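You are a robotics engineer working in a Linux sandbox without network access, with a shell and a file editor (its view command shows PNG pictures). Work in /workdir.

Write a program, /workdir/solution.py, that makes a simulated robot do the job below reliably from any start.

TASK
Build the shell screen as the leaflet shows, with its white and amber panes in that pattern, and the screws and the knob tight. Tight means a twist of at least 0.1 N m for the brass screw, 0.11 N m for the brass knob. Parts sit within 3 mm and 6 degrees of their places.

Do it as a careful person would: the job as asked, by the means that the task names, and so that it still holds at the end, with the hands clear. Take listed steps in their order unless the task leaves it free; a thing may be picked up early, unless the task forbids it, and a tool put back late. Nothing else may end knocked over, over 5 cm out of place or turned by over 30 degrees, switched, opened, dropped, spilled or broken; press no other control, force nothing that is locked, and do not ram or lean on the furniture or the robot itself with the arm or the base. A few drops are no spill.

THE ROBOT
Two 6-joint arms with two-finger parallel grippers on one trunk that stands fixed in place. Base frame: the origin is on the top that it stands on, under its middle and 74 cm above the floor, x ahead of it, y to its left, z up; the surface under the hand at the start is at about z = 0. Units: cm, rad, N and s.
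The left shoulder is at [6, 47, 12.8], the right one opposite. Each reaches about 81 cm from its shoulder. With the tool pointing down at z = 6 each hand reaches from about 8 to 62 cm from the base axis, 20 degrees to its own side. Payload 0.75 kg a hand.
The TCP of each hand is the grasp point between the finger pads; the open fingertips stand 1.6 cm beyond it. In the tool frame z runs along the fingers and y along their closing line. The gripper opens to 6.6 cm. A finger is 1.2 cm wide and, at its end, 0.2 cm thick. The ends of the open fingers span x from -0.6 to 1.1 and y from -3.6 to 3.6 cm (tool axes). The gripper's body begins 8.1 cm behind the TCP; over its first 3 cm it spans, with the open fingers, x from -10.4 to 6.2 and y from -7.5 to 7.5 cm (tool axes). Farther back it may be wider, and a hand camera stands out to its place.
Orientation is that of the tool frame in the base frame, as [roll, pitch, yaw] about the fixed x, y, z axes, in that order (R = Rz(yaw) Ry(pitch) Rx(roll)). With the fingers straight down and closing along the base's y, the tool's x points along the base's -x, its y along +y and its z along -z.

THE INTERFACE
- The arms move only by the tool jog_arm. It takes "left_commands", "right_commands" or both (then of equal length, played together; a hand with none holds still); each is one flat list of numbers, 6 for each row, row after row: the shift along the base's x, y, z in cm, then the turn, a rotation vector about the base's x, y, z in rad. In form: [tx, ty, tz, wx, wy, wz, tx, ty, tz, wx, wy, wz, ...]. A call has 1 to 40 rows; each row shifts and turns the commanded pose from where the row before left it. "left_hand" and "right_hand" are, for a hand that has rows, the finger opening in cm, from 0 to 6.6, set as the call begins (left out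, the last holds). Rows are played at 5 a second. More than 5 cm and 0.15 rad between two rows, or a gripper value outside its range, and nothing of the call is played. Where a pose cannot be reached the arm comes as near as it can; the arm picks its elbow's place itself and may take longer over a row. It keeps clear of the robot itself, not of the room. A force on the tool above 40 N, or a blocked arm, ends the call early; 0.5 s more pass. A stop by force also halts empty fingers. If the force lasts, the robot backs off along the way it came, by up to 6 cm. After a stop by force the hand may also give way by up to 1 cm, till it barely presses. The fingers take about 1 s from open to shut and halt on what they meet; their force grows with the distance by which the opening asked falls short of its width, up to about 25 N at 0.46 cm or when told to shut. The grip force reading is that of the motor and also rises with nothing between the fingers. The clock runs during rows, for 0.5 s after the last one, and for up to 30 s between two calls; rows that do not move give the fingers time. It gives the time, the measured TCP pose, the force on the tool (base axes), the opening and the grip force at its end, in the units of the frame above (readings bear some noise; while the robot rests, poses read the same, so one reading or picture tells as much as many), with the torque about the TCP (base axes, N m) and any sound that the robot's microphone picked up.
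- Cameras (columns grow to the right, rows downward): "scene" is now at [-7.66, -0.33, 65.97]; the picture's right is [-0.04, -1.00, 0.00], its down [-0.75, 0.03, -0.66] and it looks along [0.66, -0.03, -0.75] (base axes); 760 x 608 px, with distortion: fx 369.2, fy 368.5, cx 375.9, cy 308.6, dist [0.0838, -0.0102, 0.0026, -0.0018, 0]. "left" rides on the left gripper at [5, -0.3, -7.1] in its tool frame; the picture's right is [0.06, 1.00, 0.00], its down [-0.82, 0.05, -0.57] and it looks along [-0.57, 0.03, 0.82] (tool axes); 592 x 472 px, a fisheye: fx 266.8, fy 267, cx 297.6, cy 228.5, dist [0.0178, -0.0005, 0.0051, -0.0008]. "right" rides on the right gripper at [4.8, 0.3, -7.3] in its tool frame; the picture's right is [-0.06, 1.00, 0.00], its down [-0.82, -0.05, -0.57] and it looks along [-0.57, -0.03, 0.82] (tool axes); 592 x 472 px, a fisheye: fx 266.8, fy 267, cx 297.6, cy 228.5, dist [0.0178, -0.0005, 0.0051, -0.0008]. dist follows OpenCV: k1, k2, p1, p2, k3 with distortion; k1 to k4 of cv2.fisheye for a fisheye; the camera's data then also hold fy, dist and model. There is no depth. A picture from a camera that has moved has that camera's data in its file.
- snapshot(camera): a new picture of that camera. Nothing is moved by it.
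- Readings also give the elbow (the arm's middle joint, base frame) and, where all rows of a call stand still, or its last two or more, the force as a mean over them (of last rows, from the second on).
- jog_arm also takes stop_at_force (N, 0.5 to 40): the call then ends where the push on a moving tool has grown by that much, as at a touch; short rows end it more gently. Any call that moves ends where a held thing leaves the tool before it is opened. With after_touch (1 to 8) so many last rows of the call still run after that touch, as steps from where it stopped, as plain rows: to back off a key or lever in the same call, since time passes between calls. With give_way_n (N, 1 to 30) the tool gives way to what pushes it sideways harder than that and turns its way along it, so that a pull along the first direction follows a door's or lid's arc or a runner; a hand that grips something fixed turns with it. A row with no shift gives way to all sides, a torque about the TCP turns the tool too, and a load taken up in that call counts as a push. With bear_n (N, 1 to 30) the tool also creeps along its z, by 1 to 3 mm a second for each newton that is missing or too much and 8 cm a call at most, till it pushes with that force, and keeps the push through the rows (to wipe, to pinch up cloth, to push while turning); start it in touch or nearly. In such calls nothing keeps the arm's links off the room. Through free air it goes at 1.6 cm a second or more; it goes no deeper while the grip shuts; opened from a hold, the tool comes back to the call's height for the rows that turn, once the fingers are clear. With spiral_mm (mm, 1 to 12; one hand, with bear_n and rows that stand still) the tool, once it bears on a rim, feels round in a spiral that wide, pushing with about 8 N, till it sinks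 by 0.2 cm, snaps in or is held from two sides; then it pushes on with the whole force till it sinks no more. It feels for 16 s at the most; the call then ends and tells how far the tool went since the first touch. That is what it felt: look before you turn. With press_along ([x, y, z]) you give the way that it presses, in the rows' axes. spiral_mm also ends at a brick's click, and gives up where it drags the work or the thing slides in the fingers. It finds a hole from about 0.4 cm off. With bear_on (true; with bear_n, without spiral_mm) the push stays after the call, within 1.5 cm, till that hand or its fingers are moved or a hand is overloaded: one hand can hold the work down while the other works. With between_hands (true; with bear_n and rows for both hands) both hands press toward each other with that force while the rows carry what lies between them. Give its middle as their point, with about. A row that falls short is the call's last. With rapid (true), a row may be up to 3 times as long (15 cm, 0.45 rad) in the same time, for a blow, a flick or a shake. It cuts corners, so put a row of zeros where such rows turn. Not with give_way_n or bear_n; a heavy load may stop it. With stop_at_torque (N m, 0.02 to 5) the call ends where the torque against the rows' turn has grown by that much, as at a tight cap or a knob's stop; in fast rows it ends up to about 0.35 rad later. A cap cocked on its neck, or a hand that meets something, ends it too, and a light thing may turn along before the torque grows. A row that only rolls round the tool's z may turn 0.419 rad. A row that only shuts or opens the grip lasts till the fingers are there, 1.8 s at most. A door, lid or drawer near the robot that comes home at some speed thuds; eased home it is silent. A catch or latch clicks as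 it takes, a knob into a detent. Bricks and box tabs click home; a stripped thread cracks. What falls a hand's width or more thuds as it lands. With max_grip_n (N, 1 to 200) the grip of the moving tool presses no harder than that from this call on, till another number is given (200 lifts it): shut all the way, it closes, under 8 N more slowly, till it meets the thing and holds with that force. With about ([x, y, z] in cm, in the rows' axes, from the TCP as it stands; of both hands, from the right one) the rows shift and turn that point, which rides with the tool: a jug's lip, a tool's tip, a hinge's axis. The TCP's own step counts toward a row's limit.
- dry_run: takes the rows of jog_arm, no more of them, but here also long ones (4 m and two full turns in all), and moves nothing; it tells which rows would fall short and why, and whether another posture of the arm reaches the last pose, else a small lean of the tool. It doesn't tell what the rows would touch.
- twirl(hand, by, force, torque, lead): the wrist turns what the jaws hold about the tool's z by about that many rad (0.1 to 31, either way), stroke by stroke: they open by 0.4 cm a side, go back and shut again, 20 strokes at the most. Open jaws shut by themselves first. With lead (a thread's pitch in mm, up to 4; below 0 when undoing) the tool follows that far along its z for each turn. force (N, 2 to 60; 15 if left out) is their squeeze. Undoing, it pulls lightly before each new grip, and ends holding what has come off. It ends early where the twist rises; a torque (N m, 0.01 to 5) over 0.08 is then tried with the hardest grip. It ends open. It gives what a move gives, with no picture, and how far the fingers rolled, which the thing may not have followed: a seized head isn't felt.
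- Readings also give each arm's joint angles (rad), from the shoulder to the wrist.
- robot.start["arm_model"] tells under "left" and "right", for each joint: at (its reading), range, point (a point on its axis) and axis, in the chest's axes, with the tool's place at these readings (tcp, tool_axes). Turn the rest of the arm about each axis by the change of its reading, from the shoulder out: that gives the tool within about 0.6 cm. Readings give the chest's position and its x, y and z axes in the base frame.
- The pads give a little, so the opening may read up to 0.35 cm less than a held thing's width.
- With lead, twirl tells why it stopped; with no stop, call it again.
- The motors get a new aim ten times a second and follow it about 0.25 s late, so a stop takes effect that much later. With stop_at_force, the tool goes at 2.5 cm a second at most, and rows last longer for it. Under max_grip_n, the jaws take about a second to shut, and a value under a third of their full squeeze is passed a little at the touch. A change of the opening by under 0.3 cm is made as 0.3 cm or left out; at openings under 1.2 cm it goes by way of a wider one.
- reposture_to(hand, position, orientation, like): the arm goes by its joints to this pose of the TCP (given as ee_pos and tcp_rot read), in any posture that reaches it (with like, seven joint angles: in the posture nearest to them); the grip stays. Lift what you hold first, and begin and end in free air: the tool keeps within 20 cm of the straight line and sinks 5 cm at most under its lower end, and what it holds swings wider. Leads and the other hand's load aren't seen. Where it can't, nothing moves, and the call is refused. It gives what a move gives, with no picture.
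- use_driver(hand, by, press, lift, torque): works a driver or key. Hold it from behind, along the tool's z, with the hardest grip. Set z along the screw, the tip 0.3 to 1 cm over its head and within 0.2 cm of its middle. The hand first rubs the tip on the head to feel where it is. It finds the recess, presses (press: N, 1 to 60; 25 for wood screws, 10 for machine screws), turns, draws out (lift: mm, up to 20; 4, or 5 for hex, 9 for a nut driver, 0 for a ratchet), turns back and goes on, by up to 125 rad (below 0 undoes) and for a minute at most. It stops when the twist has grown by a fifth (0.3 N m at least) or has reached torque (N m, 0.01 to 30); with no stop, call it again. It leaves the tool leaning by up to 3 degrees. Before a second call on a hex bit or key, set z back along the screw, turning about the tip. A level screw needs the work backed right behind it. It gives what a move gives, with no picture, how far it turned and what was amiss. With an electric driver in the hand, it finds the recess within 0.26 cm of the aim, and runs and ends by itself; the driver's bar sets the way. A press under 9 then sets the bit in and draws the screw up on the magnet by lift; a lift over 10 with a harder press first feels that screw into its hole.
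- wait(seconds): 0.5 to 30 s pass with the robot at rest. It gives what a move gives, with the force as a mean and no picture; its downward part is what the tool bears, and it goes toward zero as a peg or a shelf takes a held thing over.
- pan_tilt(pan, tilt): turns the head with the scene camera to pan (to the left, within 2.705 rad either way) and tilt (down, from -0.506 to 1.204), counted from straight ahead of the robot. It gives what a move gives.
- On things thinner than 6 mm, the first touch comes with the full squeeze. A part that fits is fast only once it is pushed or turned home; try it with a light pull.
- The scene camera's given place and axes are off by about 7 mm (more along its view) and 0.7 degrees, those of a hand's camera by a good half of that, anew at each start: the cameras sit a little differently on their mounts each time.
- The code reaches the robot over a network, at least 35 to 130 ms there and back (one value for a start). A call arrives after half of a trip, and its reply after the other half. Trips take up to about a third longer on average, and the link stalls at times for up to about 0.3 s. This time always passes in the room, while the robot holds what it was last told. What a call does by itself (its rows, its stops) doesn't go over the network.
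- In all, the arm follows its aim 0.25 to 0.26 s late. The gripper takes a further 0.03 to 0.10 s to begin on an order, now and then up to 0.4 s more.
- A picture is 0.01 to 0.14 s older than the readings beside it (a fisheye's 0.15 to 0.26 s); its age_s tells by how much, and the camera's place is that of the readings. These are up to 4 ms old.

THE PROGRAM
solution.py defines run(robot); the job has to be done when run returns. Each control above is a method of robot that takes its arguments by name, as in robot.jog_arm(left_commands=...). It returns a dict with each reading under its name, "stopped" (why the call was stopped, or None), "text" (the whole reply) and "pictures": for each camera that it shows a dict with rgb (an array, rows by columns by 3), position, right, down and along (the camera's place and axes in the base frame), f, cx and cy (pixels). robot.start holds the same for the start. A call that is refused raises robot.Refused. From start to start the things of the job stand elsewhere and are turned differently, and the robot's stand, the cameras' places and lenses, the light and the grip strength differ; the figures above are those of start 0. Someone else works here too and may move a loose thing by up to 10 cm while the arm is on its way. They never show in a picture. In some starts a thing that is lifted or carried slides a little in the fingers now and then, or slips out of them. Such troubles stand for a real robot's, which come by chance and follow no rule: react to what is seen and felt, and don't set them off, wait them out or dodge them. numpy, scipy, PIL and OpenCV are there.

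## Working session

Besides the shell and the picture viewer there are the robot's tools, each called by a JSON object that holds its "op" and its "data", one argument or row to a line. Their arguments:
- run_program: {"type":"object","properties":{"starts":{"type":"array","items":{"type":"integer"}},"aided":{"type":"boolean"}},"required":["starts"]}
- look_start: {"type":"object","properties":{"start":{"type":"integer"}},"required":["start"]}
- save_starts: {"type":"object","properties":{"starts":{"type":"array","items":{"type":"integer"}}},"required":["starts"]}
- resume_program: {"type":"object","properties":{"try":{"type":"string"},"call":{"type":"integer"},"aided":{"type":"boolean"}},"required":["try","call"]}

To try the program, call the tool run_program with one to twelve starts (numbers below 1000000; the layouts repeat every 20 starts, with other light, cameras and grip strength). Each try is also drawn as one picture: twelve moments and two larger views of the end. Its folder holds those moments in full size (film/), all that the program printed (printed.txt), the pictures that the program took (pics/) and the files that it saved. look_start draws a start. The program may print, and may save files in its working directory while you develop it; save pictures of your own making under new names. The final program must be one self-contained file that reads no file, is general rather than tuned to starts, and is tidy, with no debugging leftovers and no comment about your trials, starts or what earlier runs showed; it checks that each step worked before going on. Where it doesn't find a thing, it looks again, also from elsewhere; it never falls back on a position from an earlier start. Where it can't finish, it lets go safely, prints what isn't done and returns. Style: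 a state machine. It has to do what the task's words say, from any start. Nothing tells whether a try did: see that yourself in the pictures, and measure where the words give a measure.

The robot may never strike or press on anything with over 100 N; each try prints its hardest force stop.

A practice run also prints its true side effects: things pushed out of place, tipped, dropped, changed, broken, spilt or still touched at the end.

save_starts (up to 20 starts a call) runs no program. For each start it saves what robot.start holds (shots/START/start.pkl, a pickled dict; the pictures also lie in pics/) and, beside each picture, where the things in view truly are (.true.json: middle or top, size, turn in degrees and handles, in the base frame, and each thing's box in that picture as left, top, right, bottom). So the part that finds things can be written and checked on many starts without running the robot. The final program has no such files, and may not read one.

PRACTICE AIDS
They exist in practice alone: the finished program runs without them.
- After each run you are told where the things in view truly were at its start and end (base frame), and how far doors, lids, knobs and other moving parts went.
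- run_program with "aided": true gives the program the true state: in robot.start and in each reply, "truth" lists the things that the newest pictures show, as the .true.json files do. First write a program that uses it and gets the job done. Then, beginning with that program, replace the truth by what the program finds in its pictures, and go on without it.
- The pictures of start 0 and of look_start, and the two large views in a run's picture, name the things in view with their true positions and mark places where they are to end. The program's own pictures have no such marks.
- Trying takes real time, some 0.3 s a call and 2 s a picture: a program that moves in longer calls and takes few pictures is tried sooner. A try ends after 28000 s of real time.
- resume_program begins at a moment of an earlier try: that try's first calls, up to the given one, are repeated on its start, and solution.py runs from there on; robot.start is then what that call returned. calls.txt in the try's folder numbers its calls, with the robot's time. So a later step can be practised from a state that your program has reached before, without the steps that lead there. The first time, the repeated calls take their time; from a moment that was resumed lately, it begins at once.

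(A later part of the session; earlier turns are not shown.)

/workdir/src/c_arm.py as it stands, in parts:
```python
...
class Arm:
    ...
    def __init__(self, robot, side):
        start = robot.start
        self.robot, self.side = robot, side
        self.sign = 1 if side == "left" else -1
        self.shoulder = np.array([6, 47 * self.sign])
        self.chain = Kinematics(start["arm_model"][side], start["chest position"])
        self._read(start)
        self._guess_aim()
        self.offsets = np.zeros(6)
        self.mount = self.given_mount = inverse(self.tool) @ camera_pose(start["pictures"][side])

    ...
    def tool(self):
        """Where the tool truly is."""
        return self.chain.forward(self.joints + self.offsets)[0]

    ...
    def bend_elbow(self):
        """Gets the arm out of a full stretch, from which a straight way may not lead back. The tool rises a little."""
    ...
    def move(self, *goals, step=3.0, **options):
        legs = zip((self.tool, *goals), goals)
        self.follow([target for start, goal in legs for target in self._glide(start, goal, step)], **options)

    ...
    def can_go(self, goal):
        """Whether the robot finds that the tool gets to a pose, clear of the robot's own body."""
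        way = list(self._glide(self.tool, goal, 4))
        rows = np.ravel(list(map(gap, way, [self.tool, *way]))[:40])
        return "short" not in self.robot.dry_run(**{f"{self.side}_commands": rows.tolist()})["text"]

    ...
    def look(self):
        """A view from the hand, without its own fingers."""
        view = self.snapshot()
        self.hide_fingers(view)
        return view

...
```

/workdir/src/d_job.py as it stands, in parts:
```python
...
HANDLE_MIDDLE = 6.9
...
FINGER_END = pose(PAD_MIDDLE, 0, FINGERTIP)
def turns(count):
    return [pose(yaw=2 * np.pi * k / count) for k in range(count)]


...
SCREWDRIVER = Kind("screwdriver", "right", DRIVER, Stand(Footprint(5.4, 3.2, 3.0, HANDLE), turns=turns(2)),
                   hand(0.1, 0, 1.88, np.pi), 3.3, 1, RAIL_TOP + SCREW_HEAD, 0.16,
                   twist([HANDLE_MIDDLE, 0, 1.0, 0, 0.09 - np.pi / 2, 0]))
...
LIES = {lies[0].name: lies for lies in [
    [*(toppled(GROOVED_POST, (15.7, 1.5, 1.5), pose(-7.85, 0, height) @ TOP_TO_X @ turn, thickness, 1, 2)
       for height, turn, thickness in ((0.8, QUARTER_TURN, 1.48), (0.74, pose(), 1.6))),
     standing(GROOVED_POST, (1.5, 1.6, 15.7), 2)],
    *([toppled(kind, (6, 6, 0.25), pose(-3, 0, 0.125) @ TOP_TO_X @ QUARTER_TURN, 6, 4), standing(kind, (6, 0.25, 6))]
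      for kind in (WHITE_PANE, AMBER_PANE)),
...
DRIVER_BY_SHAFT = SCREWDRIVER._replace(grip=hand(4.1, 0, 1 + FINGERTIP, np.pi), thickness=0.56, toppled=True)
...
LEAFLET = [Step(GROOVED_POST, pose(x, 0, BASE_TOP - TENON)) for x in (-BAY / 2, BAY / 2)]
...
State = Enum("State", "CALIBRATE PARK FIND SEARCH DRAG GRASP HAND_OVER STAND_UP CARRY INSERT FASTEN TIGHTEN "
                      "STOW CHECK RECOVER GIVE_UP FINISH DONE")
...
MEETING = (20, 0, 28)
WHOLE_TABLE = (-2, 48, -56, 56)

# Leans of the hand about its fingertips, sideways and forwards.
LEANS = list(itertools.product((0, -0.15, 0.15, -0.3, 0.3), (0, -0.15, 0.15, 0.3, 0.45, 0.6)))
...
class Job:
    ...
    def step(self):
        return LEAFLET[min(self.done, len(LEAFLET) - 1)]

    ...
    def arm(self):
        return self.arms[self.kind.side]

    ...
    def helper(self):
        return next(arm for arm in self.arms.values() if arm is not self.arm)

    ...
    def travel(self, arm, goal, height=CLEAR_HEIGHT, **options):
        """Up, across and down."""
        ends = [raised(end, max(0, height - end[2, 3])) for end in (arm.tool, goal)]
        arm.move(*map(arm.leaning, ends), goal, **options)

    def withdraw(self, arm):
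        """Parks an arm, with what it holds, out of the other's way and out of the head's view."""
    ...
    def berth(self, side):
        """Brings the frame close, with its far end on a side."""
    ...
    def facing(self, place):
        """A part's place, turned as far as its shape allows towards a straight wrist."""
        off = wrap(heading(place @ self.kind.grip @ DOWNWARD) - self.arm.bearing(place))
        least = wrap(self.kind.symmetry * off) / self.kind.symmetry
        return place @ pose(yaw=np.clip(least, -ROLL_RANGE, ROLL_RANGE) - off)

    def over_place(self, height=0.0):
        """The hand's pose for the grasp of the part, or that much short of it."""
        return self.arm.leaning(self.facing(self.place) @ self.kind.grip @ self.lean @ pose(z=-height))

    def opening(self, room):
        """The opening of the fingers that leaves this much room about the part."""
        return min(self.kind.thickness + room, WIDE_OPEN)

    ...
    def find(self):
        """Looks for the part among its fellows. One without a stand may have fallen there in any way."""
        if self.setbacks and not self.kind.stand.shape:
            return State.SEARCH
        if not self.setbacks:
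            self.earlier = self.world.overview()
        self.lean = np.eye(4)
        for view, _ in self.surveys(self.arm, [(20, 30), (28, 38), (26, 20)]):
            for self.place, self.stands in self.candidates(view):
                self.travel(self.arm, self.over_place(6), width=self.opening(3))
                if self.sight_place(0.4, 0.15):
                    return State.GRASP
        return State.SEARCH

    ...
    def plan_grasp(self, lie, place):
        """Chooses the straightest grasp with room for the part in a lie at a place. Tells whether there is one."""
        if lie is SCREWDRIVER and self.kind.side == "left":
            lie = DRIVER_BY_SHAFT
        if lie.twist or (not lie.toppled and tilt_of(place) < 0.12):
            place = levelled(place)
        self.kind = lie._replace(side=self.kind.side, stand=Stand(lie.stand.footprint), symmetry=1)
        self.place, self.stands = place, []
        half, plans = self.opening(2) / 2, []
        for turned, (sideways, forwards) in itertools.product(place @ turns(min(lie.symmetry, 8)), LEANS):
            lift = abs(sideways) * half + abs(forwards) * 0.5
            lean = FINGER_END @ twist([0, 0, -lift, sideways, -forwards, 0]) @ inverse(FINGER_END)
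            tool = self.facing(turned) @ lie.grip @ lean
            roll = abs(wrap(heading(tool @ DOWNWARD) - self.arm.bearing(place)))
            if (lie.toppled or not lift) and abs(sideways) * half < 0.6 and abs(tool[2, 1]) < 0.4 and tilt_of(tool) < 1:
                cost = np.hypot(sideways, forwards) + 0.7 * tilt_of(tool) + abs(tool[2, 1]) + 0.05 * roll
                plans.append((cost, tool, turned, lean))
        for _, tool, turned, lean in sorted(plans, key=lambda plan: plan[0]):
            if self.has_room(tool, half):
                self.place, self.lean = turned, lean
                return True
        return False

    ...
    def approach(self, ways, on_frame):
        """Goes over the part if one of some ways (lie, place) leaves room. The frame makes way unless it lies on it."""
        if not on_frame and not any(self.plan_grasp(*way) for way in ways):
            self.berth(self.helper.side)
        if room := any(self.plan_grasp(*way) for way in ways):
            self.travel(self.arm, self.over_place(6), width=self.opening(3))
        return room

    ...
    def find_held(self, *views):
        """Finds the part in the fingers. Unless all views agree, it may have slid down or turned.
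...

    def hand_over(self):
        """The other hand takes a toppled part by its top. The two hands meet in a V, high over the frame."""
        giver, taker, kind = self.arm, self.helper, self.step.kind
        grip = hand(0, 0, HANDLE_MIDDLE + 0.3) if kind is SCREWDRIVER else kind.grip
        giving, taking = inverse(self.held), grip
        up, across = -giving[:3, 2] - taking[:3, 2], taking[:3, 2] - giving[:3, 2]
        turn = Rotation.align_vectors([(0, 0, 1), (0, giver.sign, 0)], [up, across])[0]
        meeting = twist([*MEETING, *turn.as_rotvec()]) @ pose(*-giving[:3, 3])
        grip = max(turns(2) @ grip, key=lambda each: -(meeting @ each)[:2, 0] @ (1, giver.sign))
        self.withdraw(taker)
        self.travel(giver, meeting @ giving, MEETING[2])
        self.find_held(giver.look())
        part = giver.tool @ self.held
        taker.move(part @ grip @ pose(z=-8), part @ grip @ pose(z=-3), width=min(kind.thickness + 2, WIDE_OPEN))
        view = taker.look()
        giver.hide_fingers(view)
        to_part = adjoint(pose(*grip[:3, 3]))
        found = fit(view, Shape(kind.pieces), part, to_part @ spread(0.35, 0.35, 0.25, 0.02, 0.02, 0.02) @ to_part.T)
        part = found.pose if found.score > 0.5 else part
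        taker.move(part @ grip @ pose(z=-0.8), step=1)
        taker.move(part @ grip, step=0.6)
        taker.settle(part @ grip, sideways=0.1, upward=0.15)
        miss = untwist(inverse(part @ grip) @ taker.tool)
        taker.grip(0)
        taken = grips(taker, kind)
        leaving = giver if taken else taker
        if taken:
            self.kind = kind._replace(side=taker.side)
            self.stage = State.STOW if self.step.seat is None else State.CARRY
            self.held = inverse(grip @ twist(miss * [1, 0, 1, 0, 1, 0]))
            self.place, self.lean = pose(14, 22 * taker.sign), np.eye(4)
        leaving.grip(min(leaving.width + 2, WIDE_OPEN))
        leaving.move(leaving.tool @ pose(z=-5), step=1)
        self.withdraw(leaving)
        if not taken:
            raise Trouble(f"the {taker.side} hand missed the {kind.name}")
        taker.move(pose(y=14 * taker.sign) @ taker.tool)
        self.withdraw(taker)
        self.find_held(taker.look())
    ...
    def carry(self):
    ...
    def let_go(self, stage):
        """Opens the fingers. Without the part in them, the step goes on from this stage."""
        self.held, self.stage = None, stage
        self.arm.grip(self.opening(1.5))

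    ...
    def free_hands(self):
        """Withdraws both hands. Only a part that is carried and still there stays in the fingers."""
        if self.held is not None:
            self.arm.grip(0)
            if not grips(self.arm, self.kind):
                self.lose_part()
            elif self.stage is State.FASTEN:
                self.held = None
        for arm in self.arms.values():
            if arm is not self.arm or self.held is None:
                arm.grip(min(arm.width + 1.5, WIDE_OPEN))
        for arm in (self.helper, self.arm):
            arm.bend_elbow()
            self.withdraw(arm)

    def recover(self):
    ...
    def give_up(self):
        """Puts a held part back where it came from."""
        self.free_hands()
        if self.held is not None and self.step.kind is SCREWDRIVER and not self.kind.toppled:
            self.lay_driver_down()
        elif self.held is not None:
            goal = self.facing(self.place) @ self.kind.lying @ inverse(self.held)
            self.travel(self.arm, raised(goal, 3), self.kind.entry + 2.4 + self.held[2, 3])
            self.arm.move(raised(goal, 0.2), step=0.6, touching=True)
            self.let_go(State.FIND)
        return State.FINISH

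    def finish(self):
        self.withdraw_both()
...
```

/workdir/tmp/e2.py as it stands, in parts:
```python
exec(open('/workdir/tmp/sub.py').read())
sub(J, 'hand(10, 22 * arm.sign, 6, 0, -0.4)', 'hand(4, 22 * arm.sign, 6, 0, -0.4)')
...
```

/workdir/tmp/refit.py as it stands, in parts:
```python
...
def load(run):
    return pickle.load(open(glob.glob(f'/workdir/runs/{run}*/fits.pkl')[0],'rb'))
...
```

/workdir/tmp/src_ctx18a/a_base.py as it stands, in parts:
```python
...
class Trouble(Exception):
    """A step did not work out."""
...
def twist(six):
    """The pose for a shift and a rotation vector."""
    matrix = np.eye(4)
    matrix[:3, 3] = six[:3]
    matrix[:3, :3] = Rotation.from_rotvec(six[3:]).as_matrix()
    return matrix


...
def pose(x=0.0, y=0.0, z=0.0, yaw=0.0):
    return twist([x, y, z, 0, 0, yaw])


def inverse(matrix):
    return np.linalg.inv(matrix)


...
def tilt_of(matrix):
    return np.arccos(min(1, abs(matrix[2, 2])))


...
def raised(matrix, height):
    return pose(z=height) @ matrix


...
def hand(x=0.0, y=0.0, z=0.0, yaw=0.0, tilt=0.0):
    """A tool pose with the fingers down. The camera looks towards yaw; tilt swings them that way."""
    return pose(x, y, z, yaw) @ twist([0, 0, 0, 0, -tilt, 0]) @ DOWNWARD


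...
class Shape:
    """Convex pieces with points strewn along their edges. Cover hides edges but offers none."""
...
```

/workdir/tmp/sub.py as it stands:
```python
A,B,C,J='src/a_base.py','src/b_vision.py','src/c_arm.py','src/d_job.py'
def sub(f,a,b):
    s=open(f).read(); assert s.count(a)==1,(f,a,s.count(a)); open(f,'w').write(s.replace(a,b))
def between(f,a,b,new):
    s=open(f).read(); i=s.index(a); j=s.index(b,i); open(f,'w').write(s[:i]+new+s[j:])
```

```bash
cd /workdir && sed -n 369,440p runs/053_start7/printed.txt | grep -v " fit \| -> (" | cut -c1-230
```

```text
   DROPPED 3 amber pane -0.3 [([35.8, 31.4, 3.4], -91.0, 0), ([39.8, 31.4, 3.4], -91.0, 0), ([34.7, 44.4, 0.1], 120.0, 90)]
CARRY: dev drop
== #235 t=519 RECOVER step 3 amber pane frame (22.25,2.94,-0.00|0.1,-0.0,13.4)
   #236 grip (0,) w 0.0 force 24.3
   #237 grip (1.5,) w 1.48 force 0.1
   #238 grip (6.6,) w 6.57 force 0.0
== #240 t=531 SEARCH step 3 amber pane frame (22.13,2.94,-0.00|0.0,0.0,13.6)
   #247 locate LOCATE spot [42.9  31.85  0.69] lie 0 0.67 (37.16,31.71,4.04|4.2,-32.3,177.6) truth [([35.8, 31.4, 3.4], -91.0, 0), ([39.8, 31.4, 3.4], -91.0, 0), ([34.7, 44.4, 0.1], 120.0, 90)]
   #247 locate LOCATE spot [42.9  31.85  0.69] lie 1 1.03 (39.05,31.81,0.49|-2.6,-0.5,89.5) truth [([35.8, 31.4, 3.4], -91.0, 0), ([39.8, 31.4, 3.4], -91.0, 0), ([34.7, 44.4, 0.1], 120.0, 90)]
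   #248 approach APPROACH ways 1 on_frame False -> True (39.05,31.81,0.49|0.0,0.0,-90.5) lean [0.00 0.00 0.00|0.0 0.0 0.0]
   #249 best_lie 1 0.90 (39.06,31.80,0.55|1.4,-0.2,-90.0)
   #250 approach APPROACH ways 1 on_frame False -> True (39.06,31.80,0.55|0.0,0.0,-90.0) lean [0.00 0.00 0.00|0.0 0.0 0.0]
== #250 t=555 GRASP step 3 amber pane frame (22.13,2.94,-0.00|0.0,0.0,13.6)
   #255 grip (0, 200) w 0.11 force 33.2
   #257 find_held held (-0.09,0.06,-5.56|0.6,-2.0,-0.3) 
== #257 t=565 PARK step 3 amber pane frame (22.13,2.94,-0.00|0.0,0.0,13.6)
== #257 t=565 CARRY step 3 amber pane frame (22.13,2.94,-0.00|0.0,0.0,13.6)
   #261 find_held held (-0.27,-0.02,-5.74|-0.2,-0.4,-0.3) 
   #261 sight_both foot -0.40 -0.16 1.27 rot [-1.31  1.76  0.2 ] held [ 0.27 -0.02  5.74] 
== #261 t=578 INSERT step 3 amber pane frame (22.15,2.98,-0.01|0.0,0.0,13.5)
   #270 find_held held (-0.28,-0.02,-5.77|-0.2,-0.1,-0.3) 
   #270 sight_both foot -0.07 0.08 0.46 rot [-0.35  0.45 -0.04] held [ 0.28 -0.02  5.77] 
   #270 aim [0 0] calls 9 foot -0.07 0.08 0.46 rot [-0.35  0.45 -0.04] held [ 0.28 -0.02  5.77] 
   #271 dip 1.16 (22.47,2.95,22.32|0.6,0.6,13.7) F [0.6, 2.2, -2.6]
   #273 find_held held (-0.28,-0.02,-5.74|-0.2,0.0,-0.3) 
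   #273 sight_both foot -0.07 -0.07 -0.22 rot [ 0.34  0.7  -0.05] held [ 0.28 -0.02  5.74] 
   #274 dip -0.72 (22.48,3.13,23.06|-0.2,0.4,13.8) F [2.4, -7.5, 3.5]
   #276 find_held held (-0.27,-0.02,-5.76|-0.2,-0.0,-0.3) 
   #276 sight_both foot -0.02 0.05 0.50 rot [-0.42  0.41 -0.05] held [ 0.27 -0.02  5.76] 
   #276 aim [0 0] calls 2 foot -0.02 0.05 0.50 rot [-0.42  0.41 -0.05] held [ 0.27 -0.02  5.76] 
   #277 dip 1.20 (22.49,2.89,22.04|0.9,0.8,13.7) F [-0.7, 1.9, -1.6]
```

```bash
cd /workdir && grep -v " fit " runs/054_start7/printed.txt | sed -n 5,50p | cut -c1-250; grep -n "== .*SEARCH" runs/053_start9/printed.txt | sed -n 6,7p;  cat src/x14.py > tmp/x14c.py; echo '_PLAN = {11: -0.3, 13: 0.95, 17: 0.5}' >> tmp/x14c.py
```

```text
   #405 locate LOCATE spot [23.5  -4.75  1.  ] lie 0 0.81 (23.16,-4.26,4.49|6.6,23.0,-0.5) truth [([24.5, -5.7, 3.8], 178.0, 0), ([30.4, -30.9, 1.2], -92.0, 0), ([16.7, -1.3, 9.8], 165.0, 0)]
   #405 locate LOCATE spot [23.5  -4.75  1.  ] lie 1 0.80 (23.50,-4.12,4.21|5.4,9.7,-0.0) truth [([24.5, -5.7, 3.8], 178.0, 0), ([30.4, -30.9, 1.2], -92.0, 0), ([16.7, -1.3, 9.8], 165.0, 0)]
   #405 approach APPROACH ways 2 on_frame True -> False (23.50,-4.12,4.21|5.4,9.7,-0.0) lean [0.00 0.00 0.00|0.0 0.0 0.0]
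== #405 t=860 DRAG step 6 cross bar frame (22.67,-2.84,-0.00|0.0,0.0,-14.3)
   #406 right -> (21.77,-7.84,12.24|29.8,0.0,-14.3) err [-0.11 0.13 -0.02|0.7 -0.1 0.2] F [1.1, 0.9, -1.8] w 0.0 
   #407 right -> (22.51,-4.94,9.24|29.8,0.0,-14.3) err [-0.04 -0.15 -0.10|0.1 0.3 0.1] F [-2.5, -7.2, -3.1] w 0.0 
   #409 wipe (22.51,-4.94,9.24|29.8,0.0,-14.3) .. (21.25,-9.87,9.44|0.0,0.0,-14.3) at (21.05,-9.58,2.72|1.4,1.2,-13.3) F [2.3, 4.0, 2.6]
   #410 right -> (21.05,-9.58,6.72|1.4,1.2,-13.3) err [-0.16 -0.48 -0.64|-1.1 0.2 -0.3] F [-2.0, -4.2, -2.6] w 0.0 
DRAG: the cross bar lay where the hand has no room
== #410 t=884 RECOVER step 6 cross bar frame (22.67,-2.84,-0.00|0.0,0.0,-14.3)
   #411 grip (6.6,) w 6.57 force 0.0
   #412 grip (1.5,) w 1.48 force 0.0
   #413 right -> (22.00,-31.00,26.00|0.0,-0.0,34.4) err [0.07 0.02 0.09|0.3 -0.5 -0.2] F [2.6, 1.2, 3.5] w 1.48 
== #414 t=894 SEARCH step 6 cross bar frame (22.67,-2.84,-0.00|0.0,0.0,-14.3)
   #416 right -> (29.43,-13.67,23.00|0.0,-0.0,64.8) err [0.02 -0.08 -0.15|-0.2 -0.3 0.1] F [0.2, 0.3, -0.5] w 6.57 
   #418 right -> (19.27,-18.83,23.00|0.0,-0.0,64.8) err [0.05 0.20 0.15|0.3 -0.4 -0.1] F [2.6, 4.4, 2.2] w 6.57 
   #420 right -> (16.77,-7.71,23.00|0.0,-0.0,64.8) err [-0.16 -0.14 -0.04|-0.2 -0.1 0.1] F [-1.4, -2.3, -2.8] w 6.57 
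   #421 locate LOCATE spot [ 22.25 -12.5    1.  ] lie 0 1.29 (22.44,-12.96,-0.11|14.8,0.4,172.5) truth [([23.0, -12.8, 0.6], 172.0, 90), ([30.4, -30.9, 1.2], -92.0, 0), ([16.7, -1.3, 9.8], 165.0, 0)]
   #421 locate LOCATE spot [ 22.25 -12.5    1.  ] lie 1 1.44 (22.51,-12.67,0.01|5.6,0.7,-7.2) truth [([23.0, -12.8, 0.6], 172.0, 90), ([30.4, -30.9, 1.2], -92.0, 0), ([16.7, -1.3, 9.8], 165.0, 0)]
   #422 dry every row is in reach
   #423 dry every row is in reach
   #424 right -> (22.47,-13.81,8.09|-0.8,5.6,-97.3) err [0.22 0.27 0.01|0.7 -0.3 0.1] F [2.1, 1.9, -1.1] w 6.57 
   #424 approach APPROACH ways 1 on_frame False -> True (22.51,-12.67,0.01|-5.6,-0.7,172.8) lean [0.00 0.00 0.00|0.0 0.0 0.0]
   #425 best_lie 1 0.85 (22.52,-12.98,0.00|-0.9,-0.7,172.5)
   #426 dry every row is in reach
   #427 dry every row is in reach
   #428 right -> (22.56,-13.46,8.15|-0.7,0.9,-97.5) err [-0.02 0.14 0.21|0.6 -0.3 0.1] F [2.7, 3.3, 0.1] w 6.57 
   #428 approach APPROACH ways 1 on_frame False -> True (22.52,-12.98,0.00|-0.9,-0.7,172.5) lean [0.00 0.00 0.00|0.0 0.0 0.0]
== #428 t=924 GRASP step 6 cross bar frame (22.67,-2.84,-0.00|0.0,0.0,-14.3)
   #429 right -> (22.53,-13.41,5.15|-0.7,0.9,-97.5) err [0.01 -0.02 0.05|0.3 -0.1 0.0] F [1.0, 0.4, -1.0] w 6.57 
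   #431 right -> (22.53,-13.35,2.98|-0.7,1.0,-97.6) err [0.17 0.17 -0.01|0.2 -0.1 0.0] F [1.9, 3.7, 0.2] w 6.57 
   #432 right -> (22.52,-13.34,2.18|-0.7,1.0,-97.6) err [0.06 0.13 0.06|0.2 -0.1 0.1] F [2.4, 4.8, 0.4] w 6.57 
   #433 right -> (22.52,-13.34,2.18|-0.7,1.0,-97.6) err [-0.03 -0.04 -0.16|-0.0 -0.0 0.0] F [0.2, 0.5, -1.7] w 6.57 
   #434 right -> (22.52,-13.34,2.18|-0.7,1.0,-97.6) err [-0.03 -0.09 -0.11|-0.1 -0.0 0.1] F [-1.3, -1.8, -1.6] w 6.57 
   #435 right -> (22.50,-13.42,1.82|-0.7,0.9,-97.4) err [0.04 0.04 0.00|0.1 -0.0 -0.0] F [1.9, 1.6, -1.9] w 6.57 T
   #436 right -> (22.49,-13.42,1.57|-0.7,0.9,-97.4) err [0.05 0.14 0.02|0.3 -0.2 -0.0] F [-0.1, 0.2, -1.3] w 6.54 T
   #437 right -> (22.49,-13.42,1.32|-0.7,0.9,-97.4) err [0.08 0.16 0.27|0.3 -0.2 -0.0] F [2.4, 4.9, 7.0] w 6.54 T
   #438 grip (0, 12) w 5.93 force 10.1
   #439 right -> (22.66,-13.28,5.61|-0.5,1.5,-97.3) err [-0.15 -0.07 -0.06|-0.2 0.4 0.2] F [-1.0, -2.0, -2.3] w 5.93 
   #440 find_held held (-1.08,0.00,-1.05|-90.8,0.3,-90.1) 
== #440 t=943 PARK step 6 cross bar frame (22.67,-2.84,-0.00|0.0,0.0,-14.3)
   #441 right -> (15.00,-20.00,20.00|-0.0,-0.0,0.0) err [0.02 0.04 0.12|0.5 -0.4 0.1] F [-0.2, 3.2, 0.9] w 5.93 
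   #442 left -> (28.39,-4.30,20.00|0.0,-27.5,-14.3) err [-0.16 -0.07 -0.06|-0.4 0.4 0.2] F [-0.9, 2.0, -1.5] w 4.98 
   #444 left -> (32.77,-5.39,14.51|-0.0,-17.2,-14.3) err [-0.04 0.03 1.17|-1.3 -0.3 -0.0] F [1.1, -3.1, 3.2] w 4.98 
   #445 left -> (32.77,-5.39,14.51|-0.0,-17.2,-14.3) err [-0.00 -0.01 0.32|-0.2 0.1 -0.1] F [-7.1, 16.8, -5.6] w 4.98 
   #446 left -> (32.77,-5.39,14.51|-0.0,-17.2,-14.3) err [0.03 -0.03 -0.32|0.0 0.1 0.0] F [-4.6, 13.5, -5.7] w 4.98 
1006:== #694 t=1494 SEARCH step 8 amber pane frame (24.08,2.79,0.00|0.0,0.0,3.6)
1034:== #711 t=1530 SEARCH step 8 amber pane frame (24.08,2.79,-0.00|0.0,0.0,3.6)
```

```bash
cd /workdir && python3 - <<'E'
exec(open('/workdir/tmp/sub.py').read())
sub(C,'''return "short" not in self.robot.dry_run(''','''return "every row is in reach" in self.robot.dry_run(''')
between(J,"        if not on_frame and not any(self.plan_grasp","            self.travel(self.arm, self.over_place(6), width=self.opening(3))\n        return room",'''        room = any(self.plan_grasp(*way) for way in ways)
        if not room and not on_frame:
            self.berth(self.helper.side)
            room = any(self.plan_grasp(*way) for way in ways)
        if room:
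''')
E
./build.py -r 053_start9 694 -x ../tmp/x14c.py
```

```text
resume at search earlier 675 radial
```

{"op": "resume_program", "data": {
  "try": "053_start9",
  "call": 694,
  "aided": true
}}

```text
start 9: the program ran to its end; ended at 1787 s after 135 calls; force stops 7, the hardest at 40 N; side effects: none; picture: runs/055_start9/film.png
truly, at the start (base frame, cm): screen frame middle [37.0, -6.8, 8.4], turned 56.0 degrees; white pane middle [22.3, 25.8, 3.4], turned -90.0 degrees; amber pane middle [34.3, 25.8, 3.4], turned -90.0 degrees; white pane middle [26.3, 25.8, 3.4], turned -90.0 degrees; amber pane middle [38.3, 25.7, 3.4], turned -90.0 degrees; white pane middle [30.3, 25.8, 3.4], turned -90.0 degrees; amber pane middle [42.3, 25.7, 3.4], turned -90.0 degrees; grooved post middle [26.3, 14.8, 8.3], turned -90.0 degrees; grooved post middle [38.3, 14.7, 8.3], turned -90.0 degrees; cross bar middle [34.9, -34.9, 1.2], turned -88.0 degrees; cross bar middle [30.1, -34.7, 1.2], turned -97.0 degrees; cross bar middle [25.3, -34.6, 1.2], turned -90.0 degrees; top rail middle [33.1, -28.0, 1.9], turned -2.0 degrees; brass screw middle [42.3, -41.3, 1.4], turned -92.0 degrees; brass screw middle [42.2, -44.8, 1.4], turned -92.0 degrees; brass knob middle [41.9, -35.0, 1.8], turned -92.0 degrees
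truly, at the end (base frame, cm): screen frame middle [23.8, -2.9, 8.4], turned -16.0 degrees; white pane middle [17.4, -1.2, 6.0], turned 75.0 degrees; amber pane middle [34.5, 25.9, 3.4], turned -90.0 degrees; white pane middle [26.5, 25.9, 3.4], turned -90.0 degrees; amber pane middle [6.6, 33.2, 0.1], turned -94.0 degrees; white pane middle [30.3, -4.7, 6.0], turned -16.0 degrees; amber pane middle [23.8, -2.9, 6.0], turned -16.0 degrees; grooved post middle [20.6, -2.0, 8.9], turned 164.0 degrees; grooved post middle [27.0, -3.8, 8.9], turned 165.0 degrees; cross bar middle [30.3, -4.7, 9.8], turned 164.0 degrees; cross bar middle [23.9, -2.9, 9.8], turned 165.0 degrees; cross bar middle [17.4, -1.2, 9.8], turned 165.0 degrees; top rail middle [33.1, -28.0, 1.9], turned -2.0 degrees; brass screw middle [42.3, -41.3, 1.4], turned -92.0 degrees; brass screw middle [42.2, -44.8, 1.4], turned -92.0 degrees; brass knob middle [41.9, -35.0, 1.8], turned -92.0 degrees
from after the stop) (hand on the other arm); the commanded pose is now the measured one
== #813 t=1732 RECOVER step 8 amber pane frame (23.04,-3.11,-0.00|0.0,0.0,-15.9)
   #814 grip (0,) w 5.89 force 21.3
   #815 grip (3.76,) w 3.74 force 0.0
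   #816 right -> (22.00,-31.00,26.00|0.0,-0.0,34.4) err [0.12 0.15 -0.20|-0.1 -0.5 0.3] F [1.2, 1.1, 1.5] w 3.74 
   #817 left -> (15.00,20.00,22.24|0.0,-0.0,-0.0) err [1.67 1.63 3.27|2.0 -3.6 5.2] F [4.4, -5.2, 4.8] w 5.89 
== #818 t=1745 PARK step 8 amber pane frame (23.03,-3.11,-0.00|0.0,0.0,-15.9)
== #818 t=1745 HAND_OVER step 8 amber pane frame (23.03,-3.11,-0.00|0.0,0.0,-15.9)
   #819 left -> (20.00,0.00,28.00|-0.2,-22.5,-89.6) err [1.00 1.03 1.84|-2.3 -0.6 3.7] F [1.3, -4.9, 0.5] w 5.89 
   #820 fit 1 score 0.96 at (20.99,1.56,25.32|20.1,-0.8,4.2) moved [-0.00 0.00 -0.00|-0.0 -0.0 -0.0] sd [0.01 0.02 0.01|0.4 0.2 0.4]
   #820 find_held held (-2.40,0.02,-3.85|44.9,-0.5,90.1) 
   #821 jog_arm STOP stopped in row 13 (right hand): the force on the tool passed its limit at 40 N (the readings are from after th 
   #821 right -> (21.45,-1.41,33.50|20.1,-0.8,4.2) err [0.84 -5.62 4.58|-1.8 -1.4 2.6] F [6.2, 9.4, 14.1] w 2.26 
HAND_OVER: the right arm was stopped: stopped in row 13 (right hand): the force on the tool passed its limit at 40 N (the readings are from after the stop) (hand on the other arm); the commanded pose is now the measured one
== #821 t=1754 GIVE_UP step 8 amber pane frame (23.03,-3.11,-0.00|0.0,0.0,-15.9)
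   #822 grip (0,) w 5.89 force 21.0
   #823 grip (3.76,) w 3.74 force 0.1
   #824 right -> (22.00,-31.00,26.00|0.0,-0.0,34.4) err [0.07 0.01 -0.17|0.1 -0.5 0.1] F [-1.0, -0.9, -1.6] w 3.74 
   #825 left -> (15.00,20.00,22.25|0.0,-0.0,-0.0) err [1.64 1.69 3.16|2.0 -3.5 5.1] F [1.0, -3.5, 2.3] w 5.89 
   #826 left -> (5.35,31.54,4.39|-0.1,44.8,-108.9) err [0.91 0.77 1.84|-3.7 -2.7 1.4] F [1.7, -0.4, 1.2] w 5.97 
   #827 left -> (5.35,31.54,1.59|-0.1,44.8,-108.9) err [0.42 0.63 1.09|-2.2 -1.5 0.6] F [-0.4, -0.1, 12.1] w 5.89 T
   #828 grip (6.6,) w 6.59 force 0.0
== #828 t=1780 FINISH step 8 amber pane frame (23.03,-3.11,-0.00|0.0,0.0,-15.9)
   #829 left -> (22.00,31.00,26.00|0.0,-0.0,-34.4) err [0.48 0.94 1.17|-0.2 -1.6 2.1] F [1.8, -0.2, 2.2] w 6.59 
Not done: fit the amber pane, fit the white pane, fit the amber pane, fit the top rail, fit the screw, fit the screw, tighten a screw with the screwdriver, tighten a screw with the screwdriver, put back the screwdriver, fit the knob
calls 829 real 2262
```

```bash
cd /workdir && sed -n 1,100p runs/055_start9/printed.txt | cut -c1-215 | grep -v "truth"
```

```text
== #694 t=1494 SEARCH step 8 amber pane frame (24.08,2.79,0.00|0.0,0.0,3.6)
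   #696 left -> (8.84,27.37,23.00|0.0,-0.0,-61.1) err [-0.03 -0.03 0.12|-0.0 0.0 0.2] F [0.5, -3.6, 2.5] w 6.59 
   #698 left -> (10.62,38.63,23.00|0.0,-0.0,-61.1) err [0.06 0.03 -0.10|-0.2 -0.3 -0.2] F [-1.3, -3.1, 2.8] w 6.59 
   #700 left -> (21.10,34.13,23.00|0.0,-0.0,-61.1) err [0.07 -0.14 -0.11|0.2 0.0 0.1] F [0.9, -0.5, -1.9] w 6.59 
   #697 fit 1 score 1.00 at (5.96,33.02,0.16|1.9,-0.7,-19.0) moved [0.04 -0.00 0.35|-0.1 1.5 -0.5] sd [0.02 0.02 0.12|3.7 3.7 0.5]
   #699 fit 1 score 0.97 at (6.01,33.05,0.03|1.4,-0.5,-18.9) moved [0.03 0.04 -0.13|-0.5 0.2 0.1] sd [0.02 0.04 0.11|1.7 2.0 0.5]
   #701 fit 1 score 0.94 at (5.97,33.10,0.05|1.7,-0.6,-19.0) moved [-0.05 0.04 0.02|0.3 -0.1 -0.1] sd [0.04 0.05 0.11|1.2 1.4 0.5]
   #697 fit 1 score 1.00 at (4.99,30.18,0.18|-87.3,-0.5,-19.0) moved [0.04 -0.33 -0.02|-1.1 0.3 1.9] sd [0.03 0.22 0.02|3.7 0.5 4.1]
   #699 fit 1 score 0.97 at (5.05,30.26,0.19|-88.1,-0.1,-19.0) moved [0.03 0.00 0.10|-0.8 -0.0 0.4] sd [0.03 0.11 0.05|1.7 0.4 2.0]
   #701 fit 1 score 0.94 at (5.03,30.28,0.16|-88.0,-0.7,-19.0) moved [-0.02 0.03 0.02|0.1 -0.0 -0.6] sd [0.04 0.10 0.05|1.2 0.4 1.4]
   #702 dry left hand would fall short: row 8, 9 (row 8: the arm would meet the robot's body; short by 1.9 cm and 0.07 rad; no clear posture reaches the last pose from here; it does with the tool turned by [0.244, 0
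   #703 dry left hand would fall short: row 12, 13, 14, 15, 16 (row 12: the arm would meet the robot's body; short by 1.9 cm and 0.035 rad; no clear posture reaches the last pose from here)
   #704 dry left hand would fall short: row 17, 18, 19, 20, 21, 22, 23 (row 17: the arm would meet the robot's body; short by 1.4 cm and 0.14 rad; no clear posture reaches the last pose from here)
   #705 dry left hand would fall short: row 22, 23, 24, 25, 26, 27, 28, 29 (row 22: the arm would meet the robot's body; short by 1.1 cm and 0.087 rad; no clear posture reaches the last pose from here; it does with 
   #706 dry left hand would fall short: row 7, 8, 9 (row 7: the arm would meet the robot's body; short by 0.9 cm and 0.035 rad; no clear posture reaches the last pose from here; it does with the tool turned by [0.48
   #707 dry left hand would fall short: row 9 (row 9: the arm would meet the robot's body; short by 1.3 cm and 0.052 rad; another posture of the arm reaches the last pose)
   #708 dry left hand would fall short: row 12, 13, 14, 15, 16 (row 12: the arm would meet the robot's body; short by 1.7 cm and 0.035 rad; no clear posture reaches the last pose from here)
   #709 dry left hand would fall short: row 12, 13, 14, 15, 16 (row 12: the arm would meet the robot's body; short by 2.0 cm and 0.052 rad; no clear posture reaches the last pose from here)
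   #710 dry left hand would fall short: row 17, 18, 19, 20, 21, 22, 23 (row 17: the arm would meet the robot's body; short by 1.4 cm and 0.14 rad; no clear posture reaches the last pose from here)
   #711 dry left hand would fall short: row 21, 22, 23, 24, 25, 26, 27, 28, 29 (row 21: the arm would meet the robot's body; short by 0.6 cm and 0.052 rad; no clear posture reaches the last pose from here; it does w
   #712 dry left hand would fall short: row 17, 18, 19, 20, 21, 22, 23 (row 17: the arm would meet the robot's body; short by 1.4 cm and 0.14 rad; no clear posture reaches the last pose from here)
   #713 dry left hand would fall short: row 8, 9 (row 8: the arm would meet the robot's body; short by 0.5 cm and 0.017 rad; no clear posture reaches the last pose from here; it does with the tool turned by [0.105, 
   #714 dry left hand would fall short: row 12, 13, 14, 15, 16 (row 12: the arm would meet the robot's body; short by 2.0 cm and 0.052 rad; no clear posture reaches the last pose from here)
   #715 dry left hand would fall short: row 22, 23, 24, 25, 26, 27, 28, 29 (row 22: the arm would meet the robot's body; short by 0.8 cm and 0.07 rad; no clear posture reaches the last pose from here; it does with t
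   #716 dry left hand would fall short: row 8, 9 (row 8: the arm would meet the robot's body; short by 2.2 cm and 0.087 rad; no clear posture reaches the last pose from here; it does with the tool turned by [0.244, 
   #717 dry left hand would fall short: row 16, 17, 18, 19, 20, 21, 22, 23 (row 16: the arm would meet the robot's body; short by 0.3 cm and 0.035 rad; no clear posture reaches the last pose from here)
   #718 dry left hand would fall short: row 8, 9 (row 8: the arm would meet the robot's body; short by 2.3 cm and 0.105 rad; no clear posture reaches the last pose from here; it does with the tool turned by [0.471, 
   #719 dry left hand would fall short: row 7, 8, 9 (row 7: the arm would meet the robot's body; short by 1.8 cm and 0.07 rad; no clear posture reaches the last pose from here)
   #720 dry left hand would fall short: row 13, 14, 15, 16 (row 13: the arm would meet the robot's body; short by 1.8 cm and 0.035 rad; no clear posture reaches the last pose from here)
   #721 dry left hand would fall short: row 12, 13, 14, 15, 16 (row 12: the arm would meet the robot's body; short by 1.9 cm and 0.052 rad; no clear posture reaches the last pose from here)
   #722 dry every row is in reach
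   #723 left -> (6.39,31.14,8.52|-8.1,10.3,-109.5) err [-0.08 -0.10 -0.13|-0.3 -0.2 -0.3] F [-1.5, -1.0, -0.6] w 6.59 
   #723 approach APPROACH ways 2 on_frame False -> True (5.97,33.10,0.05|0.6,1.7,-109.0) lean [-0.23 0.23 -0.48|8.6 8.6 0.0]
   #724 fit 1 score 1.00 at (5.90,32.89,0.22|0.4,-0.4,-109.2) moved [0.22 0.00 0.17|-0.2 -2.0 -0.2] sd [0.01 0.01 0.05|1.2 1.1 0.2]
   #724 fit 1 score 0.37 at (5.70,32.96,0.55|7.9,3.0,-110.2) moved [0.21 -0.21 0.50|7.4 1.2 -1.3] sd [0.06 0.07 0.24|0.7 0.7 0.5]
   #724 best_lie 0 1.00 (5.90,32.89,0.22|0.4,-0.4,-109.2)
   #725 dry left hand would fall short: row 3 (row 3: the arm would meet the robot's body; short by 1.5 cm and 0.052 rad; no clear posture reaches the last pose from here; it does with the tool turned by [0.244, 0.1
   #726 dry left hand would fall short: row 11, 12, 13, 14, 15 (row 11: the arm would meet the robot's body; short by 0.2 cm and 0.07 rad; no clear posture reaches the last pose from here; it does with the tool turn
   #727 dry left hand would fall short: row 7, 8, 9, 10, 11, 12, 13, 14, 15 (row 7: the arm would meet the robot's body; short by 0.3 cm and 0.07 rad; no clear posture reaches the last pose from here)
   #728 dry left hand would fall short: row 15, 16, 17, 18, 19, 20, 21, 22, 23, 24, 25, 26, 27, 28, 29 (row 15: the arm would meet the robot's body; short by 0.3 cm and 0.122 rad; no clear posture reaches the last p
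   #729 dry every row is in reach
   #730 left -> (5.38,31.56,8.31|0.4,8.2,-109.2) err [-0.15 -0.26 0.02|-0.0 0.0 -0.0] F [0.8, -1.6, 1.9] w 6.59 
   #730 approach APPROACH ways 1 on_frame False -> True (5.90,32.89,0.22|0.4,-0.4,-109.2) lean [-0.23 0.00 -0.01|0.0 8.6 0.0]
== #730 t=1519 GRASP step 8 amber pane frame (24.08,2.79,0.00|0.0,0.0,3.6)
   #731 left -> (5.54,31.96,5.34|0.4,8.2,-109.2) err [0.01 -0.13 -0.03|-0.1 0.3 -0.0] F [-1.0, -0.2, -1.2] w 6.59 
   #732 fit 1 score 1.00 at (5.81,32.87,0.25|0.3,-0.3,-109.1) moved [0.05 -0.08 0.03|-0.0 0.0 0.1] sd [0.01 0.01 0.02|0.4 0.3 0.2]
   #733 left -> (5.57,32.23,3.20|0.3,8.3,-109.1) err [-0.01 -0.18 0.03|0.2 -0.0 -0.1] F [-0.1, -0.3, 0.9] w 6.59 
   #734 left -> (5.61,32.34,2.41|0.3,8.3,-109.1) err [0.01 -0.13 -0.06|-0.0 0.1 0.1] F [0.0, -0.1, 1.7] w 6.59 
   #735 left -> (5.61,32.34,2.41|0.3,8.3,-109.1) err [0.00 -0.03 -0.06|0.2 0.0 0.1] F [-0.1, -2.0, -1.8] w 6.59 
   #736 left -> (5.63,32.35,2.10|0.2,8.4,-109.0) err [-0.03 0.03 -0.00|0.0 0.0 -0.0] F [1.6, 1.5, -1.3] w 6.59 T
   #737 left -> (5.64,32.38,1.85|0.2,8.4,-109.0) err [-0.04 -0.09 0.07|-0.1 0.1 0.0] F [-0.2, -0.8, 1.5] w 6.59 T
   #738 left -> (5.65,32.42,1.60|0.2,8.4,-109.0) err [-0.06 -0.06 0.10|-0.2 -0.1 0.2] F [1.0, -1.0, 5.9] w 6.59 T
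   #739 left -> (5.67,32.45,1.36|0.2,8.4,-109.0) err [-0.08 -0.13 0.33|-0.3 0.2 -0.4] F [2.9, 7.4, 18.1] w 6.59 T
   #740 grip (0, 12) w 5.97 force 10.3
   #741 left -> (5.38,32.38,5.68|-0.1,8.0,-109.3) err [0.08 0.14 -0.08|0.1 -0.0 0.7] F [-0.2, -1.4, -3.2] w 5.93 
   #742 fit 1 score 1.00 at (6.54,35.80,3.56|78.4,0.0,-18.5) moved [-0.01 -0.71 0.07|-11.3 0.3 0.0] sd [0.01 0.04 0.01|0.5 0.1 0.4]
   #742 find_held held (-3.20,-0.01,-2.52|70.3,0.0,90.3) 
== #742 t=1540 PARK step 8 amber pane frame (24.08,2.79,0.00|0.0,0.0,3.6)
   #743 left -> (15.00,20.00,20.92|0.0,-0.0,-0.0) err [-0.12 0.27 0.12|-0.3 0.3 -0.1] F [-1.5, 2.6, -3.2] w 5.93 
   #744 right -> (13.71,2.14,20.00|0.0,0.0,3.6) err [0.06 0.00 -0.15|0.0 0.1 0.3] F [1.9, 5.9, 2.3] w 4.99 
   #745 fit 33 score 0.82 at (24.11,2.78,0.00|0.0,-0.0,3.5) moved [0.02 -0.01 0.00|0.0 -0.0 -0.0] sd [0.02 0.01 0.02|0.0 0.1 0.0]
   #746 right -> (13.71,2.13,14.50|0.0,-0.0,3.6) err [0.05 0.21 -0.01|0.1 0.2 0.1] F [1.8, 8.6, 1.9] w 4.99 
   #747 right -> (13.71,2.13,14.50|0.0,-0.0,3.6) err [0.09 -0.01 -0.07|0.0 -0.0 -0.0] F [-0.7, -6.2, -3.6] w 4.99 
   #748 grip (0,) w 1.6 force 21.9
   #749 right -> (12.80,-0.00,14.50|0.0,-0.0,9.2) err [0.28 0.16 -0.00|0.5 -0.3 -0.3] F [3.3, 15.3, 6.4] w 1.6 T
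   #750 right -> (12.61,-0.11,14.50|-0.0,-0.0,9.2) err [0.31 0.04 -0.02|0.4 -0.3 0.2] F [2.7, 2.8, -0.6] w 1.6 T
   #751 grip (5,) w 4.99 force 0.1
   #752 right -> (12.99,0.01,20.00|-0.0,-0.0,9.4) err [-0.06 -0.13 0.01|-0.2 0.0 -0.3] F [-1.0, -8.6, -5.3] w 4.99 
   #753 fit 33 score 0.83 at (23.07,1.64,-0.02|0.0,0.1,9.5) moved [-0.19 -0.05 -0.02|0.0 0.1 0.1] sd [0.02 0.01 0.02|0.0 0.1 0.0]
   #754 right -> (22.00,-31.00,26.00|0.0,-0.0,34.4) err [-0.07 -0.08 0.11|0.2 -0.4 0.2] F [1.5, 1.0, 0.1] w 4.99 
   #755 right -> (31.15,2.98,19.99|0.0,-13.7,9.5) err [-0.01 0.08 -0.45|-0.4 0.4 0.2] F [1.1, 2.3, -2.2] w 4.99 
   #756 fit 33 score 0.89 at (23.05,1.66,0.04|-0.1,-0.0,9.4) moved [-0.06 0.02 0.04|-0.1 -0.1 -0.0] sd [0.02 0.01 0.02|0.0 0.1 0.1]
   #757 right -> (33.33,3.39,14.50|-0.0,-8.6,9.5) err [0.07 0.00 0.00|-0.1 0.1 -0.1] F [1.8, 2.7, 0.0] w 4.99 
   #758 grip (0,) w 1.6 force 22.4
   #759 right -> (32.86,-5.77,14.50|0.0,-8.6,-15.6) err [0.18 -0.26 0.06|0.1 -0.1 -0.3] F [0.8, -2.9, -4.1] w 1.6 T
   #760 right -> (32.73,-5.59,14.50|0.0,-8.6,-15.6) err [0.33 -0.33 0.04|-0.3 -0.1 -0.2] F [0.3, -5.1, -5.3] w 1.6 T
   #761 grip (5,) w 4.99 force 0.0
   #762 right -> (30.91,-5.39,20.00|0.0,-13.8,-15.8) err [-0.18 0.05 0.18|0.4 -0.1 -0.0] F [-3.3, -6.9, -5.1] w 4.99 
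   #763 fit 33 score 0.89 at (22.99,-3.08,0.02|-0.0,0.0,-16.0) moved [-0.10 0.06 0.02|-0.0 0.0 -0.2] sd [0.02 0.01 0.02|0.0 0.1 0.1]
   #764 right -> (22.00,-31.00,26.00|0.0,-0.0,34.4) err [0.07 0.04 0.29|0.1 -0.5 -0.0] F [3.1, 4.6, 4.3] w 4.99 
== #764 t=1596 HAND_OVER step 8 amber pane frame (23.00,-3.07,0.01|-0.0,-0.0,-16.0)
   #765 left -> (20.00,0.00,28.00|0.2,-35.1,-90.4) err [-0.02 0.24 0.05|0.2 0.0 0.1] F [0.6, -2.2, 0.3] w 5.93 
   #766 fit 1 score 0.50 at (19.93,0.89,24.32|32.8,0.5,-0.5) moved [-0.05 -0.32 0.40|-2.6 0.1 -0.7] sd [0.02 0.10 0.01|1.3 0.2 0.6]
   #766 fit 1 score 0.96 at (20.01,-0.06,23.56|10.1,-0.7,0.6) moved [0.03 -1.53 0.33|-25.3 -0.4 0.8] sd [0.01 0.02 0.01|0.5 0.2 0.6]
   #766 find_held held (-2.37,0.02,-3.85|45.0,-0.8,90.3) 
   #766 right -> (20.27,-1.58,32.13|10.1,-0.7,0.6) err [1.80 -29.38 -5.84|-10.1 -2.9 33.6] F [1.6, 3.2, 3.3] w 4.99 
HAND_OVER: the right arm cannot reach that far
== #766 t=1602 RECOVER step 8 amber pane frame (23.00,-3.07,0.01|-0.0,-0.0,-16.0)
   #767 grip (0,) w 5.89 force 20.9
   #768 grip (6.49,) w 6.47 force 0.1
   #769 left -> (15.00,20.00,22.25|0.0,-0.0,-0.0) err [0.05 0.09 0.15|-0.5 -0.1 0.2] F [0.3, 2.3, -3.1] w 5.89 
== #770 t=1612 PARK step 8 amber pane frame (23.05,-3.11,-0.00|0.0,0.0,-15.9)
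== #770 t=1612 HAND_OVER step 8 amber pane frame (23.05,-3.11,-0.00|0.0,0.0,-15.9)
   #771 left -> (20.00,0.00,28.00|-0.2,-22.5,-89.4) err [0.07 0.06 0.07|0.0 -0.4 -0.0] F [-0.2, 1.1, -2.0] w 5.89 
   #772 fit 1 score 0.97 at (20.08,0.72,23.60|22.2,-0.9,0.8) moved [0.01 -0.00 -0.00|-0.2 -0.1 -0.1] sd [0.01 0.02 0.01|0.4 0.1 0.4]
   #772 find_held held (-2.37,0.03,-3.85|44.7,-0.8,90.2) 
   #773 jog_arm STOP stopped in row 12 (right hand): the force on the tool passed its limit at 40 N (the readings are from after th 
   #773 right -> (20.36,-2.57,31.66|22.2,-0.9,0.8) err [1.15 -6.15 4.54|-2.4 -1.8 2.6] F [4.5, 6.9, 11.8] w 2.26 
```

```bash
cd /workdir
python3 - <<'E'
exec(open('/workdir/tmp/sub.py').read())
for f in (C,):
    s=open(f).read().replace('_guess_aim','guess_aim'); open(f,'w').write(s)
sub(J,'''            lift = abs(sideways) * half + abs(forwards) * 0.5
            lean = FINGER_END @ twist([0, 0, -lift, sideways, -forwards, 0]) @ inverse(FINGER_END)
''','''            low_corner = FINGER_END @ pose(0.45 * np.sign(forwards))
            lean = FINGER_END @ twist([0, 0, -abs(sideways) * half, sideways, -forwards, 0]) @ inverse(low_corner)
''')
sub(J,'''            if (lie.toppled or not lift) and abs(sideways) * half < 0.6 and abs(tool[2, 1]) < 0.4 and tilt_of(tool) < 1:
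''','''            allowed = abs(sideways) * half < 0.6 if lie.toppled else sideways == forwards == 0
            if allowed and abs(tool[2, 1]) < 0.4 and tilt_of(tool) < 1:
''')
between(J,"    def hand_over(self):","        part = giver.tool @ self.held\n",'''    def put_down(self):
        """Sets the held part down at its place and lets go of it."""
        goal = self.facing(self.place) @ self.kind.grip
        lowest = carry(goal @ self.held, Shape(self.kind.pieces).points)[:, 2].min()
        goal = raised(goal, max(0, self.place[2, 3] + 0.2 - lowest))
        self.travel(self.arm, raised(goal, 3), self.kind.entry + 2.4 + self.held[2, 3])
        self.arm.move(goal, step=0.6, touching=True)
        self.let_go(State.SEARCH)

    def leave_room_for(self, grip):
        """Puts the held part down again unless the other hand can come in at about a right angle."""
        if abs((self.held @ grip)[2, 2]) > 0.42:
            self.put_down()
            raise Trouble(f"the {self.kind.name} hung askew in the fingers")

    def hand_over(self):
        """The other hand takes a toppled part by its top. The two hands meet in a V, high over the frame."""
        giver, taker, kind = self.arm, self.helper, self.step.kind
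        grip = hand(0, 0, HANDLE_MIDDLE + 0.3) if kind is SCREWDRIVER else kind.grip
        self.place = BARE_TABLE[giver.side]
        self.leave_room_for(grip)
        giving, taking = inverse(self.held), grip
        up, across = -giving[:3, 2] - taking[:3, 2], taking[:3, 2] - giving[:3, 2]
        turn = Rotation.align_vectors([(0, 0, 1), (0, giver.sign, 0)], [up, across])[0]
        meeting = twist([*MEETING, *turn.as_rotvec()]) @ pose(*-giving[:3, 3])
        grip = max(turns(2) @ grip, key=lambda each: -(meeting @ each)[:2, 0] @ (1, giver.sign))
        self.withdraw(taker)
        self.travel(giver, meeting @ giving, MEETING[2])
        self.find_held(giver.look())
        self.leave_room_for(grip)
''')
sub(J,"self.place, self.lean = pose(14, 22 * taker.sign), np.eye(4)","self.place, self.lean = BARE_TABLE[taker.side], np.eye(4)")
sub(J,"WHOLE_TABLE = (-2, 48, -56, 56)\n",'''WHOLE_TABLE = (-2, 48, -56, 56)
BARE_TABLE = {"left": pose(11, 26, 0, -np.pi / 2), "right": pose(11, -26, 0, np.pi / 2)}
''')
between(J,"            goal = self.facing(self.place) @ self.kind.lying @ inverse(self.held)","        return State.FINISH\n\n    def finish",'''            self.put_down()
''')
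sub(J,'''            arm.bend_elbow()
            self.withdraw(arm)
''','''            arm.guess_aim()
            arm.bend_elbow()
            self.withdraw(arm)
''')
E
cat > tmp/k2.py <<'E'
import pickle,numpy as np,glob,json
src=open('/workdir/src/a_base.py').read()+open('/workdir/src/b_vision.py').read()+open('/workdir/src/c_arm.py').read()+open('/workdir/src/d_job.py').read()
exec(src)
for name,lies in LIES.items():
    kind=next(s.kind for s in LEAFLET if s.kind.name==name)
    for l in lies+([DRIVER_BY_SHAFT] if kind is SCREWDRIVER else []):
        if l.toppled:
            grip = hand(0, 0, HANDLE_MIDDLE + 0.3) if kind is SCREWDRIVER else kind.grip
            held=inverse(l.grip)@l.lying
            print(name, np.degrees(np.arccos((held@grip)[2,2])).round(), (held@grip)[:3,3].round(1))
xs=[]
for s in range(20):
    t=json.load(open(glob.glob(f'/workdir/shots/{s}/pics/*scene.true.json')[0]))
    t=t if isinstance(t,list) else t.get('things',t)
    if s==0: print([x['name'] for x in t])
    xs.append([(round(x['centre'][0]-max(x['size'][:2])/2,1),x['centre'][1]) for x in t if 'tray' in x['name']])
print(xs)
E
python3 tmp/k2.py
```

```text
post 90.0 [-6.5  0.4  1.3]
post 90.0 [-6.5  0.   1.8]
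white pane 90.0 [-2.4  0.4  2. ]
amber pane 90.0 [-2.4  0.4  2. ]
cross bar 90.0 [-0.8 -0.3  1.6]
top rail 90.0 [-6.   1.1  0.9]
screw 99.0 [-2.1  0.1  2.2]
knob 90.0 [-1.1  0.1  0.8]
screwdriver 85.0 [-4.4  0.   0.9]
['screen frame', 'white pane', 'amber pane', 'white pane', 'amber pane', 'white pane', 'amber pane', 'grooved post', 'grooved post', 'cross bar', 'cross bar', 'cross bar', 'top rail', 'brass screw', 'brass screw', 'brass knob']
[[], [], [], [], [], [], [], [], [], [], [], [], [], [], [], [], [], [], [], []]
```

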